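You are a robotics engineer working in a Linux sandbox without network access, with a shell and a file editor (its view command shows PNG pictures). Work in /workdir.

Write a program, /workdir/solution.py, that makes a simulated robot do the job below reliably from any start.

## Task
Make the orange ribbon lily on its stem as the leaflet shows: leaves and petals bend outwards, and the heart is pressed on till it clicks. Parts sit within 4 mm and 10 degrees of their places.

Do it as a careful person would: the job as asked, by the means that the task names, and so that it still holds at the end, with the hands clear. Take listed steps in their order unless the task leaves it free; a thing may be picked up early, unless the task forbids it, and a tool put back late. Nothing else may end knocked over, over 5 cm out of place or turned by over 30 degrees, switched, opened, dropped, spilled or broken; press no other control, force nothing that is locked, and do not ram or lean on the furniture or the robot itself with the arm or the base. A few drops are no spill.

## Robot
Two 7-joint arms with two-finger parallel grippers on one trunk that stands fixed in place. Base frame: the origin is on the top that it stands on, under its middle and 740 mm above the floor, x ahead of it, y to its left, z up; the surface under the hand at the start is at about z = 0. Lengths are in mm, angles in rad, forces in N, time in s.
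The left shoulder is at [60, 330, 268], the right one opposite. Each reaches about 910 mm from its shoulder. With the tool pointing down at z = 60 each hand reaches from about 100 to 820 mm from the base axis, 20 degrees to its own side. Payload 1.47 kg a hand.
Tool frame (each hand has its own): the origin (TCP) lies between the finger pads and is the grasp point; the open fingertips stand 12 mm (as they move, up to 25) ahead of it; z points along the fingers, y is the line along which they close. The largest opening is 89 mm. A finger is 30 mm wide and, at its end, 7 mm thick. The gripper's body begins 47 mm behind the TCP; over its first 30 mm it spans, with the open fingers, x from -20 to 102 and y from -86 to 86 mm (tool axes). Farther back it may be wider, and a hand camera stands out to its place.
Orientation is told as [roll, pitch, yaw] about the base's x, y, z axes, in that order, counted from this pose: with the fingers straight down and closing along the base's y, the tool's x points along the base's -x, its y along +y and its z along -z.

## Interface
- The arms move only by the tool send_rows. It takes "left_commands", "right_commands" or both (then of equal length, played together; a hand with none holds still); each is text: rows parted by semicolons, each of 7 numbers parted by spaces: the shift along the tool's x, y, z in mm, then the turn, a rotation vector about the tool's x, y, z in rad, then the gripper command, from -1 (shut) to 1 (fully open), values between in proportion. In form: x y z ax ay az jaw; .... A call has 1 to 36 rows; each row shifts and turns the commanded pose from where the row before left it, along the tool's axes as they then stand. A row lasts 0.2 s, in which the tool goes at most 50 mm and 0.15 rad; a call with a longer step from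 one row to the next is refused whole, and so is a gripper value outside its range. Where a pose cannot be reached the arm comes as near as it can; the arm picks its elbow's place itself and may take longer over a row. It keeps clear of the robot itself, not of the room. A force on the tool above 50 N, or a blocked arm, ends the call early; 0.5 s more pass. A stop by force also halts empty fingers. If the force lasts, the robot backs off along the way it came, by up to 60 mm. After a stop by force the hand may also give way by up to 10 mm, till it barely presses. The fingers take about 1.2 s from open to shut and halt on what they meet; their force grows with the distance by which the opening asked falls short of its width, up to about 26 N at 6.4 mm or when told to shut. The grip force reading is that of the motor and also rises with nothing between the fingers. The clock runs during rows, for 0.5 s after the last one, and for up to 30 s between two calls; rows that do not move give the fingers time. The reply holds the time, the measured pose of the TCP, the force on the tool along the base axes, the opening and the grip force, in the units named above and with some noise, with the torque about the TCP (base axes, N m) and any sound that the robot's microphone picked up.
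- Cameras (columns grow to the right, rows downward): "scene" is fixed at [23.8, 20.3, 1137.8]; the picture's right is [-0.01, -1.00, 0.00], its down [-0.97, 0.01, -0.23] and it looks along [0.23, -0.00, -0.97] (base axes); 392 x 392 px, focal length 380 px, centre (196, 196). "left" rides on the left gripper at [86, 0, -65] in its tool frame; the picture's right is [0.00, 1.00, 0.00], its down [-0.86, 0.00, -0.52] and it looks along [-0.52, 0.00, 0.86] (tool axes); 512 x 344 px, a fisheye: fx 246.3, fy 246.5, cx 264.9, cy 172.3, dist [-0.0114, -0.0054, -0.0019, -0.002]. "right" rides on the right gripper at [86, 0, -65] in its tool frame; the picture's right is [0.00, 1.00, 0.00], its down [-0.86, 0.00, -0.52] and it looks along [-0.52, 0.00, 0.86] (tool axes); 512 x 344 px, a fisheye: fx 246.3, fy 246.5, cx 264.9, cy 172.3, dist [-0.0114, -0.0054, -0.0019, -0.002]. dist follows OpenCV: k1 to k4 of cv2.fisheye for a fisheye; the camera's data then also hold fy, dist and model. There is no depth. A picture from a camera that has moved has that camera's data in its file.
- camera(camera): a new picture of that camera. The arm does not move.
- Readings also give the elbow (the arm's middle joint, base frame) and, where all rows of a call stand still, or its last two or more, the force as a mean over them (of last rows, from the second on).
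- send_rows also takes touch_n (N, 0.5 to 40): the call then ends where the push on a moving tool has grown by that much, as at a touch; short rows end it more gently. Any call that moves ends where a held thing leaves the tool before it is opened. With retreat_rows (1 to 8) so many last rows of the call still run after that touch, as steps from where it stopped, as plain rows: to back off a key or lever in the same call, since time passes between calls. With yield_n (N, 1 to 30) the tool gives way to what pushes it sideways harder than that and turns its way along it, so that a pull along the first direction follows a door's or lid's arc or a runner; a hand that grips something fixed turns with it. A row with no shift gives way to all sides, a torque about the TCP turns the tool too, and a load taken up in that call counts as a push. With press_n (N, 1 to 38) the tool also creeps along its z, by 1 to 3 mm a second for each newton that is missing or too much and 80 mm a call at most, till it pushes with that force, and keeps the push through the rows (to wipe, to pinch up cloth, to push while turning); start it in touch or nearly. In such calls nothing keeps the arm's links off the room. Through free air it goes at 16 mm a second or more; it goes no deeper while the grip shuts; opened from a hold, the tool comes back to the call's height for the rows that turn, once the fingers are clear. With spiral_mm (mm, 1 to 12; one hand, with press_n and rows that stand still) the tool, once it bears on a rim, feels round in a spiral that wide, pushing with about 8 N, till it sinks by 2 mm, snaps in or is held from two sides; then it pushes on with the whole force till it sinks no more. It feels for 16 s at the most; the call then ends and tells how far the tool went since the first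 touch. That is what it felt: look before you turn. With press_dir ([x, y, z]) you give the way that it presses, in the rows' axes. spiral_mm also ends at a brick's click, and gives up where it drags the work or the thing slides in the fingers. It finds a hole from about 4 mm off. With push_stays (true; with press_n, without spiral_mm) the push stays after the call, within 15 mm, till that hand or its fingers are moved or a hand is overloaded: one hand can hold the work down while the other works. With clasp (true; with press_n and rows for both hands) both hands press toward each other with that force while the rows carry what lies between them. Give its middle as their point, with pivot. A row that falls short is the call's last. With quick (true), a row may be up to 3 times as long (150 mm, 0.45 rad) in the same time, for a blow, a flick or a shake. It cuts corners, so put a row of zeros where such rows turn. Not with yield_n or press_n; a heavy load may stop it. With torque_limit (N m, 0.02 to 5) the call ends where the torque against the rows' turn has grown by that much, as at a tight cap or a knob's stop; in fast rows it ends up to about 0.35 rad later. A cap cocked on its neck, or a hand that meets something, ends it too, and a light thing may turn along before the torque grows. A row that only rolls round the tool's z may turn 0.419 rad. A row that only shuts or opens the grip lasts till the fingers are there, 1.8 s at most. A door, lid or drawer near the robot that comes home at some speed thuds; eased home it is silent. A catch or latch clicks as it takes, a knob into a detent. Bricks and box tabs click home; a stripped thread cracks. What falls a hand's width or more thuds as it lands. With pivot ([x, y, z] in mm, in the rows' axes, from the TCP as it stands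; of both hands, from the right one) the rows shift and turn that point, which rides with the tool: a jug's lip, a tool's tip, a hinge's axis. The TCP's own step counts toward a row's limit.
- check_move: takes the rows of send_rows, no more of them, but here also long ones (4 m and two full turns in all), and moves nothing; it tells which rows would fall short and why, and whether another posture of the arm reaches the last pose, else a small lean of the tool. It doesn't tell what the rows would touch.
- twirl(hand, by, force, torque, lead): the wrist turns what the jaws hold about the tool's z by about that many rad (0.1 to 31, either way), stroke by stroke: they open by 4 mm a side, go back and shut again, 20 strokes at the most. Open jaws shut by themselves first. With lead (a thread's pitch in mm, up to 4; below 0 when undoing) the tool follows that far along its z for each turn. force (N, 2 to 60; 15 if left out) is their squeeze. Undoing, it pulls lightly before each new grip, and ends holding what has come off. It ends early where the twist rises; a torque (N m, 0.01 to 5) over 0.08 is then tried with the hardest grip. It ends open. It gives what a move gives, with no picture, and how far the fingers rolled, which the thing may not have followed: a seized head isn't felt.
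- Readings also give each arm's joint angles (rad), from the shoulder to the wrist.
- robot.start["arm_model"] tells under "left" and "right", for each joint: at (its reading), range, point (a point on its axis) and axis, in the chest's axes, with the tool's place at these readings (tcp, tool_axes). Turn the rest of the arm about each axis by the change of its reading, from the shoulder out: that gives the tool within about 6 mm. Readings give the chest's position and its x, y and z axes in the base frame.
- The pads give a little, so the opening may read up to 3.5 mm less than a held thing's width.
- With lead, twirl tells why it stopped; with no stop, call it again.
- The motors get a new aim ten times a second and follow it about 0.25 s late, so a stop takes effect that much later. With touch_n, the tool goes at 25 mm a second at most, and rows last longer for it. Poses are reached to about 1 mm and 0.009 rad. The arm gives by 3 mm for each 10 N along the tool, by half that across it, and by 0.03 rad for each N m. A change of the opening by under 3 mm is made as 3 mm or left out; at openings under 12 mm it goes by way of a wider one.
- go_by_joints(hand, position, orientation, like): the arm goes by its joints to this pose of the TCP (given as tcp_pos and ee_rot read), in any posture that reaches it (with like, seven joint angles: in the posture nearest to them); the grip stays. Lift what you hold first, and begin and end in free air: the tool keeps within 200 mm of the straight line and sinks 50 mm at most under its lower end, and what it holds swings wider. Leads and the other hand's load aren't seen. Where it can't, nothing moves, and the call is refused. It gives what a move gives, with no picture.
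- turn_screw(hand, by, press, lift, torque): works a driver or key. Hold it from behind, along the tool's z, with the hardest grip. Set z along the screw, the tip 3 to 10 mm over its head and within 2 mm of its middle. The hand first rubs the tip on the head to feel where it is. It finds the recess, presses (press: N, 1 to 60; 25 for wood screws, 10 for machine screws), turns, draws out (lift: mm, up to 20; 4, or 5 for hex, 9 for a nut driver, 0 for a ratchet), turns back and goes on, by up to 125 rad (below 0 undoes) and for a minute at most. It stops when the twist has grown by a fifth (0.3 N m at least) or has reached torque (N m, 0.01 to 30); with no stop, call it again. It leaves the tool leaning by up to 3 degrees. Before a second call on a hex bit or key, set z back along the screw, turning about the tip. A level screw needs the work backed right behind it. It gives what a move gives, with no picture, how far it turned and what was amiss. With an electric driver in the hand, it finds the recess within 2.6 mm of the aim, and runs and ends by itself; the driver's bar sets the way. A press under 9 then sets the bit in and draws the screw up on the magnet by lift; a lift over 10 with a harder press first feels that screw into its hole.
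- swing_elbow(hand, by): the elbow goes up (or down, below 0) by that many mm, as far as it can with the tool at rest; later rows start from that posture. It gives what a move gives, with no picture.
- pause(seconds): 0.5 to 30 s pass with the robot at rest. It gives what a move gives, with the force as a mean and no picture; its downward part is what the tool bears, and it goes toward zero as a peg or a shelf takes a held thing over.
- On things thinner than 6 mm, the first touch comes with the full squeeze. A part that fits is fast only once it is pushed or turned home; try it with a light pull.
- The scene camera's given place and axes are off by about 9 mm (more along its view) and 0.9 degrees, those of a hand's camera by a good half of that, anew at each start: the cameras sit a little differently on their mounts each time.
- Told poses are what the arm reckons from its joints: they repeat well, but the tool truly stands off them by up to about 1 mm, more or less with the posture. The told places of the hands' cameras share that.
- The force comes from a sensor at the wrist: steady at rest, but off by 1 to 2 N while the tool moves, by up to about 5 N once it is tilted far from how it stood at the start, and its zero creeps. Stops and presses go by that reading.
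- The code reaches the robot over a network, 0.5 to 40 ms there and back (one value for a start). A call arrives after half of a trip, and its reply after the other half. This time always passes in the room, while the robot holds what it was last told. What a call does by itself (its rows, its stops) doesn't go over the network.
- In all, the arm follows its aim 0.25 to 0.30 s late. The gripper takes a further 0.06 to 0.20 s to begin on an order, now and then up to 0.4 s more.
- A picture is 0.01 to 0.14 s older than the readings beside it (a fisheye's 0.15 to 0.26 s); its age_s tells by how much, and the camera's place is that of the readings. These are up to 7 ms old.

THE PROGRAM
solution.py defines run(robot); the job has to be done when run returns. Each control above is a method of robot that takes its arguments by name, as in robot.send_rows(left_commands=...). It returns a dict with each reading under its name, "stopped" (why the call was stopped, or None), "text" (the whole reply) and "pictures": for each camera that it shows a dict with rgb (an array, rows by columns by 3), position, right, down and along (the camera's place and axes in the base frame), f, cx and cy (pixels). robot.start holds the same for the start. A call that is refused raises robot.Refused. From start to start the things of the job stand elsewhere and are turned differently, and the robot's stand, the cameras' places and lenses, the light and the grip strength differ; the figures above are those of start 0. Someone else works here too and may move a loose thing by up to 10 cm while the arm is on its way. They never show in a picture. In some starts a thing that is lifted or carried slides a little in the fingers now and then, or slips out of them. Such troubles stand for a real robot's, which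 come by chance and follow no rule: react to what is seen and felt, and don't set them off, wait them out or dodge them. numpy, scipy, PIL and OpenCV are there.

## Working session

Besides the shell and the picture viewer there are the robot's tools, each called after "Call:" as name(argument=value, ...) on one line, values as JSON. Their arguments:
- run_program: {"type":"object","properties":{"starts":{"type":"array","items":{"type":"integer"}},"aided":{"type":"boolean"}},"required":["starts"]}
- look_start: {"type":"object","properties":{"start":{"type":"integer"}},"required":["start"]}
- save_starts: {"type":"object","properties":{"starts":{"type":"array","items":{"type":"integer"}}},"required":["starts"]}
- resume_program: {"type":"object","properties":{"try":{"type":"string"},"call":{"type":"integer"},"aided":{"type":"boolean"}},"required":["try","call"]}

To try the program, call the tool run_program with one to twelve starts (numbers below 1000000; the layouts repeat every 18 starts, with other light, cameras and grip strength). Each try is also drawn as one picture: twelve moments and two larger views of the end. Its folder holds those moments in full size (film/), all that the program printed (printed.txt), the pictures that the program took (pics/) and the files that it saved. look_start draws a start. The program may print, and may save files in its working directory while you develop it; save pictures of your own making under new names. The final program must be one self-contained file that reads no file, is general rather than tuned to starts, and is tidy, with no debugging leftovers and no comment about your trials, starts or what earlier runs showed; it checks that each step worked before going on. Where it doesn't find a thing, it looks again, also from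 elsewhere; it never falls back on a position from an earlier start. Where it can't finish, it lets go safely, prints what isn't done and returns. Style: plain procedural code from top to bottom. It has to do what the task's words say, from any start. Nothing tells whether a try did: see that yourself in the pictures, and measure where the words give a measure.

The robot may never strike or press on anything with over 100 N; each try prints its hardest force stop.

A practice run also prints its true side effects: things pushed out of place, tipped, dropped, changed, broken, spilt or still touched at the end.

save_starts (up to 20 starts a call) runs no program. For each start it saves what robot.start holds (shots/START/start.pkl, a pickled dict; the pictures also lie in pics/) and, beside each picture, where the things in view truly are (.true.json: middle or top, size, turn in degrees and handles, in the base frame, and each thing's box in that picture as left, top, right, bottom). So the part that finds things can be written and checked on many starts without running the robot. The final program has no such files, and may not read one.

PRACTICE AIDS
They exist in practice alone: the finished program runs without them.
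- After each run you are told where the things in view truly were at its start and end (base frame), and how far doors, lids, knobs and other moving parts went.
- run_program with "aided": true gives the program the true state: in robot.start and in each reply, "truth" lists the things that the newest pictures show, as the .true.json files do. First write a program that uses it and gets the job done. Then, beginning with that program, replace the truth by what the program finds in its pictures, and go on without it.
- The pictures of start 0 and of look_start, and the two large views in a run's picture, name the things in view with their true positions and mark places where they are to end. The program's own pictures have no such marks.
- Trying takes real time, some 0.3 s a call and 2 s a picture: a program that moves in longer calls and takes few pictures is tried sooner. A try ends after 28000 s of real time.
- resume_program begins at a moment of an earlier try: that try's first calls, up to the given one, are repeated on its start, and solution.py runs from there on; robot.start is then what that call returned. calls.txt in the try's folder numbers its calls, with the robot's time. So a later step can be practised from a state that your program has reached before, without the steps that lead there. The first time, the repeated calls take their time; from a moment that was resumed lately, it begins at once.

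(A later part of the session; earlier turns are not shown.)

Call:
run_program(starts=[40,42,43,44,45,47,48])

```text
start 40: the program ran to its end; ended at 3151 s after 1920 calls; force stops 0; side effects: none; picture: runs/030_start40/film.png
truly, at the start (base frame, mm): flower pot middle [335.0, 201.0, 86.0], turned 160.0 degrees; long satin leaf middle [154.0, -222.0, 2.0], turned -140.0 degrees; long satin leaf middle [427.0, -21.0, 41.0], turned 0.0 degrees; short satin leaf middle [417.0, -79.0, 25.0], turned 0.0 degrees; short satin leaf middle [505.0, -74.0, 3.0], turned -44.0 degrees; large petal ring middle [343.0, 627.0, 13.0], turned -73.0 degrees; wide satin petal middle [354.0, 713.0, 1.0], turned -170.0 degrees; wide satin petal middle [348.0, 490.0, 29.0], turned 0.0 degrees; wide satin petal middle [106.0, 626.0, 1.0], turned 78.0 degrees; wide satin petal middle [237.0, 408.0, 9.0], turned -25.0 degrees; wide satin petal middle [481.0, 556.0, 8.0], turned -125.0 degrees; wide satin petal middle [439.0, 316.0, 1.0], turned -151.0 degrees; small petal ring middle [215.0, 348.0, 7.0], turned -171.0 degrees; upright satin petal middle [498.0, -42.0, 9.0], turned 178.0 degrees; upright satin petal middle [323.0, -21.0, 38.0], turned 0.0 degrees; upright satin petal middle [323.0, -79.0, 38.0], turned 0.0 degrees
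truly, at the end (base frame, mm): flower pot middle [335.0, 201.0, 86.0], turned 160.0 degrees; wide satin petal middle [292.0, 217.0, 163.0], turned 160.0 degrees; upright satin petal middle [522.0, 253.0, 18.0], turned -171.0 degrees; lily leaflet middle [626.0, 249.0, 133.0], turned -89.0 degrees; outer petal board middle [355.0, 490.0, 7.0], turned -90.0 degrees; leaf board middle [355.0, -49.0, 7.0], turned -90.0 degrees; shipping label middle [215.0, -500.0, 75.0], turned -90.0 degrees; label feeder middle [241.0, -500.0, 38.0], turned -90.0 degrees; carton leaflet middle [509.0, -800.0, 133.0], turned -90.0 degrees; brown carton left top flap middle [205.0, -690.0, 8.0], turned to 0.0 degrees (shut 90.0, open 0.0); brown carton front top flap middle [209.0, -725.0, 2.0], turned to 0.0 degrees (shut 90.0, open 0.0)
truly, parts that move: brown carton left top flap turns from 90 (shut) to 0 (open) degrees: 0 at the start, 0 to 0 on the way, 0 at the end; brown carton front top flap turns from 90 (shut) to 0 (open) degrees: 0 at the start, 0 to 0 on the way, 0 at the end
enough
refused 23 of 620 home 15 rounds 31 calls 1897 real 2918

start 42: the program ran to its end; ended at 2906 s after 1776 calls; force stops 0; side effects: none; picture: runs/030_start42/film.png
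truly, at the start (base frame, mm): flower pot middle [335.0, -131.0, 86.0], turned -70.0 degrees; long satin leaf middle [493.0, -388.0, 2.0], turned 138.0 degrees; long satin leaf middle [427.0, -321.0, 41.0], turned 0.0 degrees; short satin leaf middle [417.0, -379.0, 25.0], turned 0.0 degrees; short satin leaf middle [253.0, -495.0, 3.0], turned 39.0 degrees; large petal ring middle [212.0, 182.0, 15.0], turned 137.0 degrees; wide satin petal middle [474.0, 360.0, 1.0], turned 85.0 degrees; wide satin petal middle [347.0, 190.0, 29.0], turned 0.0 degrees; wide satin petal middle [171.0, 273.0, 1.0], turned 16.0 degrees; wide satin petal middle [479.0, 193.0, 8.0], turned 116.0 degrees; wide satin petal middle [302.0, 20.0, 1.0], turned -36.0 degrees; wide satin petal middle [609.0, 200.0, 1.0], turned 3.0 degrees; small petal ring middle [153.0, 26.0, 7.0], turned 79.0 degrees; upright satin petal middle [473.0, -167.0, 2.0], turned 111.0 degrees; upright satin petal middle [323.0, -321.0, 38.0], turned 0.0 degrees; upright satin petal middle [323.0, -379.0, 38.0], turned 0.0 degrees
truly, at the end (base frame, mm): flower pot middle [335.0, -131.0, 86.0], turned -70.0 degrees; long satin leaf middle [317.0, -82.0, 80.0], turned 110.0 degrees; long satin leaf middle [353.0, -179.0, 80.0], turned -70.0 degrees; short satin leaf middle [308.0, -141.0, 96.0], turned -160.0 degrees; short satin leaf middle [363.0, -120.0, 96.0], turned 20.0 degrees; large petal ring middle [335.0, -131.0, 142.0], turned -131.0 degrees; wide satin petal middle [305.0, -165.0, 163.0], turned -131.0 degrees; wide satin petal middle [320.0, -88.0, 163.0], turned 109.0 degrees; wide satin petal middle [350.0, -174.0, 163.0], turned -71.0 degrees; wide satin petal middle [290.0, -122.0, 163.0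], turned 169.0 degrees; wide satin petal middle [365.0, -96.0, 163.0], turned 49.0 degrees; wide satin petal middle [380.0, -139.0, 163.0], turned -11.0 degrees; small petal ring middle [335.0, -131.0, 155.0], turned -71.0 degrees; upright satin petal middle [345.0, -110.0, 185.0], turned 64.0 degrees; upright satin petal middle [356.0, -140.0, 185.0], turned -26.0 degrees; upright satin petal middle [315.0, -120.0, 185.0], turned 154.0 degrees
truly, parts that move: door lever turns from 0 (shut) to 40 (open) degrees: -0 at the start, -0 to -0 on the way, -0 at the end
The lily is finished.
refused 29 of 515 home 17 rounds 19 calls 1747 real 2728

start 43: the program ran to its end; ended at 4388 s after 2633 calls; force stops 0; side effects: none; picture: runs/030_start43/film.png
truly, at the start (base frame, mm): flower pot middle [369.0, 116.0, 86.0], turned -91.0 degrees; long satin leaf middle [191.0, -107.0, 2.0], turned 123.0 degrees; long satin leaf middle [421.0, -123.0, 41.0], turned 1.0 degrees; short satin leaf middle [411.0, -181.0, 25.0], turned 1.0 degrees; short satin leaf middle [420.0, -301.0, 1.0], turned -53.0 degrees; large petal ring middle [348.0, 305.0, 21.0], turned -54.0 degrees; wide satin petal middle [462.0, 511.0, 8.0], turned -26.0 degrees; wide satin petal middle [363.0, 398.0, 30.0], turned 1.0 degrees; wide satin petal middle [170.0, 240.0, 1.0], turned 72.0 degrees; wide satin petal middle [382.0, 234.0, 1.0], turned 139.0 degrees; wide satin petal middle [318.0, 514.0, 8.0], turned -149.0 degrees; wide satin petal middle [184.0, 462.0, 1.0], turned 137.0 degrees; small petal ring middle [246.0, 248.0, 7.0], turned -27.0 degrees; upright satin petal middle [158.0, -253.0, 2.0], turned 103.0 degrees; upright satin petal middle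 [316.0, -124.0, 38.0], turned 1.0 degrees; upright satin petal middle [317.0, -182.0, 38.0], turned 1.0 degrees
truly, at the end (base frame, mm): flower pot middle [369.0, 113.0, 86.0], turned -90.0 degrees; long satin leaf middle [370.0, 166.0, 80.0], turned 90.0 degrees; long satin leaf middle [369.0, 61.0, 80.0], turned -90.0 degrees; short satin leaf middle [340.0, 114.0, 96.0], turned 180.0 degrees; short satin leaf middle [399.0, 113.0, 96.0], turned 0.0 degrees; large petal ring middle [370.0, 114.0, 142.0], turned 30.0 degrees; wide satin petal middle [409.0, 136.0, 163.0], turned 30.0 degrees; wide satin petal middle [330.0, 137.0, 163.0], turned 150.0 degrees; wide satin petal middle [370.0, 68.0, 163.0], turned -90.0 degrees; wide satin petal middle [370.0, 159.0, 163.0], turned 90.0 degrees; wide satin petal middle [409.0, 91.0, 163.0], turned -30.0 degrees; wide satin petal middle [330.0, 91.0, 163.0], turned -150.0 degrees; small petal ring middle [369.0, 113.0, 155.0], turned -179.0 degrees; upright satin petal middle [384.0, 132.0, 185.0], turned 46.0 degrees; upright satin petal middle [352.0, 98.0, 185.0], turned -134.0 degrees; upright satin petal middle [387.0, 98.0, 185.0], turned -44.0 degrees
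enough
refused 31 of 761 home 17 rounds 33 calls 2602 real 4287

start 44: the program ran to its end; ended at 4061 s after 2370 calls; force stops 1, the hardest at 50 N; side effects: none; picture: runs/030_start44/film.png
truly, at the start (base frame, mm): flower pot middle [322.0, 122.0, 86.0], turned 87.0 degrees; long satin leaf middle [250.0, 12.0, 2.0], turned -67.0 degrees; long satin leaf middle [409.0, -154.0, 41.0], turned -1.0 degrees; short satin leaf middle [397.0, -212.0, 25.0], turned -1.0 degrees; short satin leaf middle [426.0, -391.0, 3.0], turned 89.0 degrees; large petal ring middle [472.0, 147.0, 7.0], turned 4.0 degrees; wide satin petal middle [227.0, 495.0, 1.0], turned 111.0 degrees; wide satin petal middle [331.0, 326.0, 30.0], turned -2.0 degrees; wide satin petal middle [193.0, 348.0, 1.0], turned 102.0 degrees; wide satin petal middle [505.0, 447.0, 3.0], turned 81.0 degrees; wide satin petal middle [391.0, -1.0, 1.0], turned -116.0 degrees; wide satin petal middle [322.0, 553.0, 1.0], turned 67.0 degrees; small petal ring middle [222.0, 195.0, 14.0], turned -3.0 degrees; upright satin petal middle [498.0, -40.0, 2.0], turned 41.0 degrees; upright satin petal middle [304.0, -152.0, 38.0], turned -1.0 degrees; upright satin petal middle [303.0, -210.0, 38.0], turned -1.0 degrees
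truly, at the end (base frame, mm): flower pot middle [323.0, 122.0, 86.0], turned 87.0 degrees; long satin leaf middle [320.0, 70.0, 80.0], turned -93.0 degrees; long satin leaf middle [323.0, 174.0, 80.0], turned 87.0 degrees; short satin leaf middle [352.0, 120.0, 96.0], turned -3.0 degrees; short satin leaf middle [293.0, 123.0, 96.0], turned 177.0 degrees; large petal ring middle [322.0, 122.0, 142.0], turned -95.0 degrees; wide satin petal middle [364.0, 140.0, 163.0], turned 25.0 degrees; wide satin petal middle [360.0, 96.0, 163.0], turned -35.0 degrees; wide satin petal middle [327.0, 167.0, 163.0], turned 85.0 degrees; wide satin petal middle [281.0, 103.0, 163.0], turned -155.0 degrees; wide satin petal middle [319.0, 77.0, 163.0], turned -95.0 degrees; wide satin petal middle [285.0, 148.0, 163.0], turned 145.0 degrees; small petal ring middle [322.0, 122.0, 155.0], turned -93.0 degrees; upright satin petal middle [305.0, 107.0, 185.0], turned -138.0 degrees; upright satin petal middle [337.0, 104.0, 185.0], turned -48.0 degrees; upright satin petal middle [308.0, 140.0, 185.0], turned 132.0 degrees
The lily is finished.
refused 15 of 726 home 17 rounds 27 calls 2355 real 3870

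start 45: the program ran to its end; ended at 2819 s after 1744 calls; force stops 0; side effects: none; picture: runs/030_start45/film.png
truly, at the start (base frame, mm): flower pot middle [350.0, 77.0, 86.0], turned 32.0 degrees; long satin leaf middle [509.0, -203.0, 2.0], turned 111.0 degrees; long satin leaf middle [427.0, -121.0, 41.0], turned 0.0 degrees; short satin leaf middle [417.0, -179.0, 25.0], turned 0.0 degrees; short satin leaf middle [177.0, -173.0, 3.0], turned -3.0 degrees; large petal ring middle [467.0, 527.0, 13.0], turned -59.0 degrees; wide satin petal middle [389.0, 560.0, 1.0], turned -12.0 degrees; wide satin petal middle [347.0, 390.0, 29.0], turned 0.0 degrees; wide satin petal middle [469.0, 247.0, 1.0], turned 40.0 degrees; wide satin petal middle [183.0, 541.0, 1.0], turned 146.0 degrees; wide satin petal middle [497.0, 439.0, 3.0], turned 119.0 degrees; wide satin petal middle [432.0, 315.0, 29.0], turned 0.0 degrees; small petal ring middle [195.0, 307.0, 7.0], turned -96.0 degrees; upright satin petal middle [354.0, 203.0, 2.0], turned 137.0 degrees; upright satin petal middle [323.0, -121.0, 38.0], turned 0.0 degrees; upright satin petal middle [323.0, -179.0, 38.0], turned 0.0 degrees
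truly, at the end (base frame, mm): flower pot middle [350.0, 77.0, 86.0], turned 32.0 degrees; long satin leaf middle [306.0, 50.0, 80.0], turned -148.0 degrees; long satin leaf middle [395.0, 104.0, 80.0], turned 32.0 degrees; short satin leaf middle [366.0, 52.0, 96.0], turned -58.0 degrees; short satin leaf middle [335.0, 102.0, 96.0], turned 122.0 degrees; large petal ring middle [350.0, 77.0, 142.0], turned -29.0 degrees; wide satin petal middle [311.0, 54.0, 163.0], turned -149.0 degrees; wide satin petal middle [349.0, 122.0, 163.0], turned 91.0 degrees; wide satin petal middle [390.0, 55.0, 163.0], turned -29.0 degrees; wide satin petal middle [390.0, 100.0, 163.0], turned 31.0 degrees; wide satin petal middle [351.0, 31.0, 163.0], turned -89.0 degrees; wide satin petal middle [311.0, 99.0, 163.0], turned 151.0 degrees; small petal ring middle [350.0, 77.0, 155.0], turned 122.0 degrees; upright satin petal middle [345.0, 55.0, 185.0], turned -103.0 degrees; upright satin petal middle [328.0, 82.0, 185.0], turned 167.0 degrees; upright satin petal middle [372.0, 71.0, 185.0], turned -13.0 degrees
The lily is finished.
refused 7 of 456 home 17 rounds 20 calls 1737 real 2571

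start 47: the program ran to its end; ended at 2521 s after 1465 calls; force stops 0; side effects: none; picture: runs/030_start47/film.png
truly, at the start (base frame, mm): flower pot middle [316.0, 152.0, 86.0], turned 170.0 degrees; long satin leaf middle [439.0, 6.0, 2.0], turned -152.0 degrees; long satin leaf middle [417.0, -133.0, 41.0], turned 1.0 degrees; short satin leaf middle [408.0, -191.0, 25.0], turned 1.0 degrees; short satin leaf middle [510.0, -274.0, 3.0], turned 70.0 degrees; large petal ring middle [219.0, 410.0, 18.0], turned -160.0 degrees; wide satin petal middle [271.0, 528.0, 8.0], turned -65.0 degrees; wide satin petal middle [347.0, 410.0, 29.0], turned 0.0 degrees; wide satin petal middle [442.0, 250.0, 1.0], turned 161.0 degrees; wide satin petal middle [472.0, 405.0, 8.0], turned -164.0 degrees; wide satin petal middle [625.0, 477.0, 1.0], turned 110.0 degrees; wide satin petal middle [432.0, 335.0, 29.0], turned 0.0 degrees; small petal ring middle [188.0, 275.0, 7.0], turned -97.0 degrees; upright satin petal middle [149.0, 52.0, 2.0], turned 1.0 degrees; upright satin petal middle [312.0, -135.0, 38.0], turned 1.0 degrees; upright satin petal middle [313.0, -193.0, 38.0], turned 1.0 degrees
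truly, at the end (base frame, mm): flower pot middle [316.0, 152.0, 86.0], turned 171.0 degrees; long satin leaf middle [265.0, 160.0, 80.0], turned 171.0 degrees; long satin leaf middle [367.0, 143.0, 80.0], turned -9.0 degrees; short satin leaf middle [321.0, 180.0, 96.0], turned 81.0 degrees; short satin leaf middle [311.0, 123.0, 96.0], turned -99.0 degrees; large petal ring middle [316.0, 152.0, 142.0], turned -129.0 degrees; wide satin petal middle [377.0, 219.0, 17.0], turned 21.0 degrees; wide satin petal middle [345.0, 187.0, 163.0], turned 51.0 degrees; wide satin petal middle [300.0, 194.0, 163.0], turned 111.0 degrees; wide satin petal middle [287.0, 117.0, 163.0], turned -129.0 degrees; wide satin petal middle [361.0, 145.0, 163.0], turned -9.0 degrees; wide satin petal middle [332.0, 109.0, 163.0], turned -69.0 degrees; small petal ring middle [316.0, 152.0, 155.0], turned -99.0 degrees; upright satin petal middle [149.0, 52.0, 2.0], turned 1.0 degrees; upright satin petal middle [312.0, -135.0, 38.0], turned 1.0 degrees; upright satin petal middle [313.0, -193.0, 38.0], turned 1.0 degrees
enough
refused 8 of 424 home 11 rounds 27 calls 1457 real 2344

start 48: the program ran to its end; ended at 2938 s after 1805 calls; force stops 0; side effects: none; picture: runs/030_start48/film.png
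truly, at the start (base frame, mm): flower pot middle [317.0, 91.0, 86.0], turned -32.0 degrees; long satin leaf middle [393.0, -303.0, 2.0], turned 59.0 degrees; long satin leaf middle [425.0, -139.0, 41.0], turned 0.0 degrees; short satin leaf middle [415.0, -197.0, 25.0], turned 0.0 degrees; short satin leaf middle [506.0, -228.0, 3.0], turned -46.0 degrees; large petal ring middle [239.0, 325.0, 21.0], turned 161.0 degrees; wide satin petal middle [158.0, 491.0, 1.0], turned -1.0 degrees; wide satin petal middle [347.0, 390.0, 30.0], turned 0.0 degrees; wide satin petal middle [452.0, 221.0, 1.0], turned 4.0 degrees; wide satin petal middle [324.0, 217.0, 1.0], turned -134.0 degrees; wide satin petal middle [181.0, 260.0, 1.0], turned -176.0 degrees; wide satin petal middle [462.0, 546.0, 1.0], turned -155.0 degrees; small petal ring middle [159.0, 203.0, 7.0], turned 78.0 degrees; upright satin petal middle [441.0, 1.0, 2.0], turned 4.0 degrees; upright satin petal middle [320.0, -139.0, 38.0], turned 0.0 degrees; upright satin petal middle [320.0, -197.0, 38.0], turned 0.0 degrees
truly, at the end (base frame, mm): flower pot middle [317.0, 91.0, 86.0], turned -32.0 degrees; long satin leaf middle [273.0, 119.0, 80.0], turned 148.0 degrees; long satin leaf middle [361.0, 63.0, 80.0], turned -32.0 degrees; short satin leaf middle [302.0, 67.0, 96.0], turned -122.0 degrees; short satin leaf middle [333.0, 116.0, 96.0], turned 58.0 degrees; large petal ring middle [317.0, 91.0, 142.0], turned -155.0 degrees; wide satin petal middle [355.0, 65.0, 163.0], turned -35.0 degrees; wide satin petal middle [280.0, 117.0, 163.0], turned 145.0 degrees; wide satin petal middle [314.0, 46.0, 163.0], turned -95.0 degrees; wide satin petal middle [322.0, 137.0, 163.0], turned 85.0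 degrees; wide satin petal middle [276.0, 72.0, 163.0], turned -155.0 degrees; wide satin petal middle [358.0, 111.0, 163.0], turned 25.0 degrees; small petal ring middle [317.0, 91.0, 155.0], turned 55.0 degrees; upright satin petal middle [340.0, 95.0, 185.0], turned 10.0 degrees; upright satin petal middle [295.0, 87.0, 185.0], turned -170.0 degrees; upright satin petal middle [322.0, 69.0, 185.0], turned -80.0 degrees
The lily is finished.
refused 15 of 500 home 17 rounds 21 calls 1790 real 2662
```

```bash
cd /workdir; python sm.py 030 | fold -w 250
```

```text
== 40 clean 12 | 264 sl noHO noHO noHO laid | 1257 up HO f .78 .8 | 1395 up^ f .92 .9 | 1495 up^ noway:grip | 1515 up STOP(left) thud SLIP | 1547 up^ STOP(left) thud, thud SLIP | 1586 up | 1587 up HO f .65 .76 | 1713 up | 1717 up | 1718 up | 1719 up 
| 1720 up | 1721 STOCK .73 .79 .83 .81 .8 .83 .82 .86 .71 .83 .74 .8 .89 .26 | 1836 up noplan | 1853 up noplan | 1869 up noplan | 1883 up noplan
== 42 clean 13 | 524 sr f .45 .71 | 1125 up refit0.56 HO f .85 | 1276 up t refit0.58 HO f .78 | 1570 h HO f .67 .71 snap .74 .86 .7 .72 .75 .67 .84 .78 .66 .85 .68 .88 .7 .81
== 43 clean 15 | 388 lr gone:large0.07 | 589 wp noway:grip | 601 wp noroom f .72 | 1147 up STOP(left) SLIP | 1460 up noway:grip | 1487 up noway:grip | 1514 up noway:grip | 1545 up noway:grip | 1581 up noway:grip | 1594 STOCK .78 .76 .81 .72 .77 .74 .
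82 .91 .86 .83 .68 .82 .74 .29 | 1703 up noway:grip | 1732 up t refit0.38 noHO noway:<genexpr> noHO laid | 1931 h HO f f f f f f f f f gone:flower0.38 gone:flower0.38 f f f f f f f f f .61 .55 .49 .41 .41 .32 .25 .31 .23 .31
== 44 clean 12 | 451 lr f f f .65 | 578 sr gone:flower0.4 f f .8 | 703 wp noplan slide | 1138 wp t HO STOP(left) thud SLIP | 1222 wp refit0.0 | 1235 STOCK .81 .61 .83 .78 .81 .65 .85 .83 .71 .16 | 1347 wp HO STOP(left) thud SLIP | 1418 wp noHO noHO n
oway:<genexpr> noway:<genexpr> noway:<genexpr> laid | 1495 STOCK .79 .63 .81 .79 .79 .64 .86 .83 .72 .2 | 1686 up noHO STOP( the force on the tool pa) HO noroom HO f .85 | 2091 up^ f .73OUT .67 | 2181 h HO f .69 .57 snap .71 .74 .77 .66 .66 .65 .8 .8
2 .63 .64 .72 .74 .74 .76
== 45 clean 15 | 635 wp STOP(left) thud SLIP | 1467 up^ f .77 .72 | 1555 h HO f .59 .68 snap .74 .81 .8 .85 .75 .78 .8 .79 .76 .77 .67 .84 .83 .69
== 47 clean 9 | 78 ll refit0.56 HO f .82 | 280 sl HO refit0.47 meas0.36/0.79 f .76 | 654 wp STOP(left) thud SLIP | 1048 wp | 1076 wp noplan | 1092 wp noplan | 1106 wp noplan | 1118 wp noplan | 1131 STOCK .86 .81 .84 .89 .78 .73 .85 .83 .7 .19 | 1243 
wp noplan | 1258 wp noplan | 1270 wp noplan | 1281 wp noplan | 1293 wp noplan | 1304 STOCK .87 .84 .84 .9 .75 .73 .83 .84 .7 .2 | 1420 wp noplan | 1434 wp noplan | 1446 wp noplan
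== 48 clean 15 | 551 sr f f .5 .76 | 1250 up t noHO noHO noHO laid | 1615 h HO f .59 .53 snap .73 .7 .7 .75 .85 .78 .75 .81 .77 .77 .6 .83 .68 .79
```

```bash
cd /workdir; awk '$1>=1495' runs/030_start40/log.txt | grep -v -E "fresh|REFUSED|occupant" | cut -c1-190; cat sv.py
```

```text
 1495  2297    register 3 0.79 [-0.28  0.48 -0.52] 0.2
 1495  2297 PART upright petal [321.91 -19.28  37.29] slot 0
 1511  2321    rack 0.68 [-0.42  0.07 -0.01]
 1511  2321    refit upright petal 0.81 [0.94 0.83] [321.92 -19.32  37.18]
 1511  2321    above -0.27
 1511  2324    plan ('left', True, np.float64(5.7), np.float64(21.2), array([ 0.15, -0.  , -0.99]))
 1513  2333    no path left [ 0.43  0.    0.53  2.39 -0.21  0.67 -2.02] [ 1.32 -0.01 -0.35  2.4  -0.2   0.67 -2.02] (array([56.11, 55.82]), array([197.42, 196.47]))
 1514  2345    no path left [ 0.43  0.    0.53  2.4  -0.21  0.66 -2.02] [-0.49 -0.06  1.45  2.4  -0.11  0.66 -2.09] (array([55.86, 55.85]), array([197.02, 195.97]))
 1515  2350    no path left [ 0.43  0.    0.53  2.4  -0.21  0.66 -2.02] [ 1.32 -0.01 -0.35  2.4  -0.2   0.67 -2.02] (array([55.86, 55.82]), array([197.02, 196.47]))
 1515  2350    no way left grip [325.15 -19.01 125.11] [ 0.15 -0.   -0.99]
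 1515  2350 PART upright petal [497.2  -41.61   9.67]  1
 1529  2371    rack 0.89 [ 2.74 -1.17 -0.52]
 1529  2371    refit upright petal 0.9 [2.28 1.12] [498.44 -41.67   8.41]
 1529  2371    above -1.26
 1529  2375    plan ('right', False, np.float64(9.8), np.float64(4.3), array([-0.,  0., -1.]))
 1534  2380    still there upright petal 0.85 [173. 199.] [ 0.6  -0.07 -0.24]
 1539  2383    at grasp [-0.37 -0.09  0.46] [ 0.19  0.14 -0.03] 12.9 13.0
 1540  2384    gripped [0.25 0.17 0.02] 4.6 4.3 26.1
 1543  2387    holding right 4.6 False False
 1545  2392    STOPPED go_by_joints stopped (right hand): the held thing left the tool; the commanded pose is now the measured one
 1545  2392    SOUND ['heard: thud']
 1546  2393    SLIPPED OUT upright petal [448.14 -27.48 145.99]
 1547  2394 PART upright petal [324.66 -20.53  37.48] slot 1
 1564  2420    rack 0.61 [-3.39  0.27  0.25]
 1564  2420    refit upright petal 0.83 [0.83 0.1 ] [320.69 -19.94  37.01]
 1564  2420    above -0.42
 1564  2422    plan ('left', True, np.float64(7.6), np.float64(21.6), array([ 0.54, -0.  , -0.84]))
 1569  2426    still there upright petal 0.88 [122.1 134.1] [0.81 0.25 0.53]
 1574  2430    at grasp [-0.09  0.46 -0.39] [-0.17 -0.07  0.11] 28.9 29.0
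 1575  2432    gripped [-0.33  0.    0.12] 22.8 21.6 28.1
 1578  2435    holding left 22.8 True 2.3
 1581  2440    STOPPED go_by_joints stopped (left hand): the held thing left the tool; the commanded pose is now the measured one
 1581  2440    SOUND ['heard: thud, thud']
 1582  2441    SLIPPED OUT upright petal [337.67 196.92 276.03]
 1583  2445    no path left [ 0.03 -0.3   0.14  1.99  0.23  1.71  0.27] [ 0.02 -0.25  0.14  2.08  0.38  1.84  0.58] (array([107.19,  75.47]), array([236.49, 193.72]))
 1586  2448 PART upright petal [337.67 196.92  15.  ]  3
 1587  2458 PART upright petal [444.75 -27.26  15.01]  3
 1601  2483    rack 0.82 [ 2.85 -0.11  0.63]
 1601  2491    refit upright petal 0.9 [50.01 89.47] [480.93 -60.95  12.46]
 1601  2491    above 1.24
 1601  2494    plan ('right', False, np.float64(11.7), np.float64(6.6), array([ 0., -0., -1.]))
 1606  2501    still there upright petal 0.77 [ 97. 121.] [ 0.03  0.69 -0.04]
 1611  2504    at grasp [0.23 0.13 0.28] [0.34 0.15 0.04] 12.9 13.0
 1612  2506    gripped [0.31 0.13 0.04] 6.8 6.6 28.0
 1615  2509    holding right 6.8 False False
 1630  2533    refit upright petal 0.84 [3.59 1.27] [353.28  44.46 165.49]
 1630  2534    take over 6.8 (np.float64(7.3), np.float64(21.2), array([ 0.05, -0.61, -0.79]))
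 1636  2541    still there upright petal 0.79 [69. 82.] [ 0.28  0.03 -0.49]
 1641  2546    at grasp [0.2  0.65 0.07] [0.33 0.22 0.02] 29.3 29.0
 1642  2548    gripped [-0.2  -0.24  0.35] 21.3 21.2 28.2
 1643  2549    released [ 0.84  0.51 -0.12] 12.2
 1644  2551    holding left 21.3 True 5.9
 1657  2567    still there flower 0.75 [1112. 1469.] [-0.3   0.24  0.96]
 1669  2590    register 3 0.74 [0.07 0.5  0.61] 0.2
 1669  2590    held 0.76 [ 0.94  0.62 -0.68] 1.7
 1669  2590    measure 3 0.78 0.7 part [ 0.03  0.04 -0.04] 0.2 seat [-0.25 -0.11  0.12] 0.4
 1693  2618    feel 0 0 0 14 -0.2 0.1 12.7 0.0 -0.2 -0.2|-0.2 0.0 0.6 0.3 0.1 0.8|-0.3 -0.0 0.6 0.6 -0.5 2.7
 1693  2618    before release [0.23 0.14 0.6 ] [-0.73  0.17  2.75] 20.9
 1694  2620    released [-0.26 -0.1   0.73] 24.7
 1697  2623    register 2 0.7 [ 0.03 -0.38 -0.  ] 0.2
 1713  2646    register 3 0.78 [ 0.17 -0.04 -0.55] 0.4
 1713  2646 PART upright petal [337.67 196.92  15.  ]  4
 1717  2656 PART upright petal [337.67 196.92  15.  ]  5
 1718  2662 PART upright petal [337.67 196.92  15.  ]  6
 1719  2669 PART upright petal [337.67 196.92  15.  ]  7
 1720  2675 PART upright petal [337.67 196.92  15.  ]  8
 1721  2679 STOCK
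 1803  2757    register 6 0.78 [0.22 0.27 0.89] 0.3
 1803  2758    heap 1 1358 1.0 [  13.83 -550.16   17.88] ('upright petal', np.float64(0.35), 12, array([  28.84, -557.35,   17.15]))
 1803  2759    heap 1 348 1.0 [  14.27 -474.63   21.45] ('upright petal', np.float64(0.37), 18, array([  31.93, -469.98,   10.87]))
 1803  2759    heap 1 557 1.0 [ 75.58 133.08  14.01] ('heart', np.float64(0.95), 237, array([ 84.24, 137.46,   8.42]))
 1803  2761    heap 1 604 1.0 [517.05 242.18  11.69] ('upright petal', np.float64(0.94), 538, array([522.61, 253.69,  17.74]))
 1836  2805    register 6 0.77 [-0.13 -0.07 -0.85] 0.4
 1836  2811 PART upright petal [522.61 253.69  17.47]  1
 1853  2838    refit upright petal 0.86 [1.3 0.3] [522.32 253.49  18.58]
 1853  2838    above 1.04
 1853  2840    plan None
 1853  2841 PART upright petal [522.32 253.49  17.54]  2
 1869  2867    refit upright petal 0.82 [0.22 0.08] [522.54 253.46  17.51]
 1869  2867    heap 1 27 0.17 [529.34 195.33  58.  ] False
 1869  2867    above -0.02
 1869  2869    plan None
 1869  2870 PART upright petal [522.54 253.46  17.53]  3
 1883  2891    refit upright petal 0.86 [0.05 0.36] [522.45 253.42  17.61]
 1883  2891    above 0.14
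 1883  2893    plan None
 1883  2894 PART upright petal [522.45 253.42  17.47]  4
 1897  2913    refit upright petal 0.83 [0.06 0.32] [522.5  253.41  17.3 ]
 1897  2913    heap 1 21 0.17 [529.51 196.49  58.  ] False
 1897  2913    above -0.25
 1897  2917    plan None
from dev import *
def load(f):
    views,things,standing,centre=pickle.load(open(f,'rb'))
    if not SHAPES: build_shapes()
    for v in views:
        v['rgb']=v['rgb'].astype(np.float32); v['paint']=paints(v['rgb'])
        rows,columns=np.indices(v['rgb'].shape[:2]); col=(v['paint'][...,RED]>.5)|(v['paint'][...,GREEN]>.9)
        v['open']=inside_picture(v,np.dstack([columns,rows]))&(col|~silhouette(v,v['cover'],2))
    for t in things+standing: t['shape']=SHAPES[t['kind']]
    return views,things,standing,centre
def draw2(view,things,size,scale,centre,standing=(),gamma=.7):
    c=project(view,np.array(centre,float))
    M=np.array([[1/scale,0,c[0]-size],[0,1/scale,c[1]-size]])
    im=cv2.warpAffine(255*(view['rgb']/255)**gamma,M,(int(2*size*scale),)*2,flags=cv2.INTER_CUBIC|cv2.WARP_INVERSE_MAP).clip(0,255).astype(np.uint8)[:,:,::-1].copy()
    for t in things:
        cover=np.concatenate([view['cover'],triangles_of([(s['shape'],s['T']) for s in list(things)+list(standing) if s is not t])])
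        pts,n,pa,_=outline(t["shape"],t["T"],view,cover,[],2.5)
        if not len(pts): continue
        px=project(view,apply(t['T'],pts)); o,tr=find_edges(view,px-EDGE_BIAS*n*(pa>0)[:,None],n,pa,1.5); ok=(np.abs(o)<.8)&(tr>.1)
        for u,k in zip((px-c+size)*scale,ok): cv2.circle(im,tuple(np.round(u*8).astype(int)),6,(255,255,0) if k else (255,0,255),-1,cv2.LINE_AA,3)
    return im
def find(spec):
    r,n=spec.split(':'); a,b=r.split('/')
    return sorted(glob.glob(f'/workdir/runs/{int(a):03d}_start{b}/shots/{int(n.rstrip("mr")):05d}_{n[-1] if n[-1] in "mr" else ""}*.pkl'))[0]
if __name__=='__main__':
    size=float(sys.argv[1]); px=int(sys.argv[2]); rows=[]
    for spec in sys.argv[3:]:
        views,things,standing,centre=load(find(spec)); centre=middle_of(things[0]) if centre is None else centre
        ims=[cv2.resize(draw2(v,things,size,px/2/size,centre,standing),(px,px)) for v in views[:3]]
        rows+=ims+[ims[0]*0]*(3-len(ims))
    sheet(rows,'v/a.png',3 if px>300 else 6)
```

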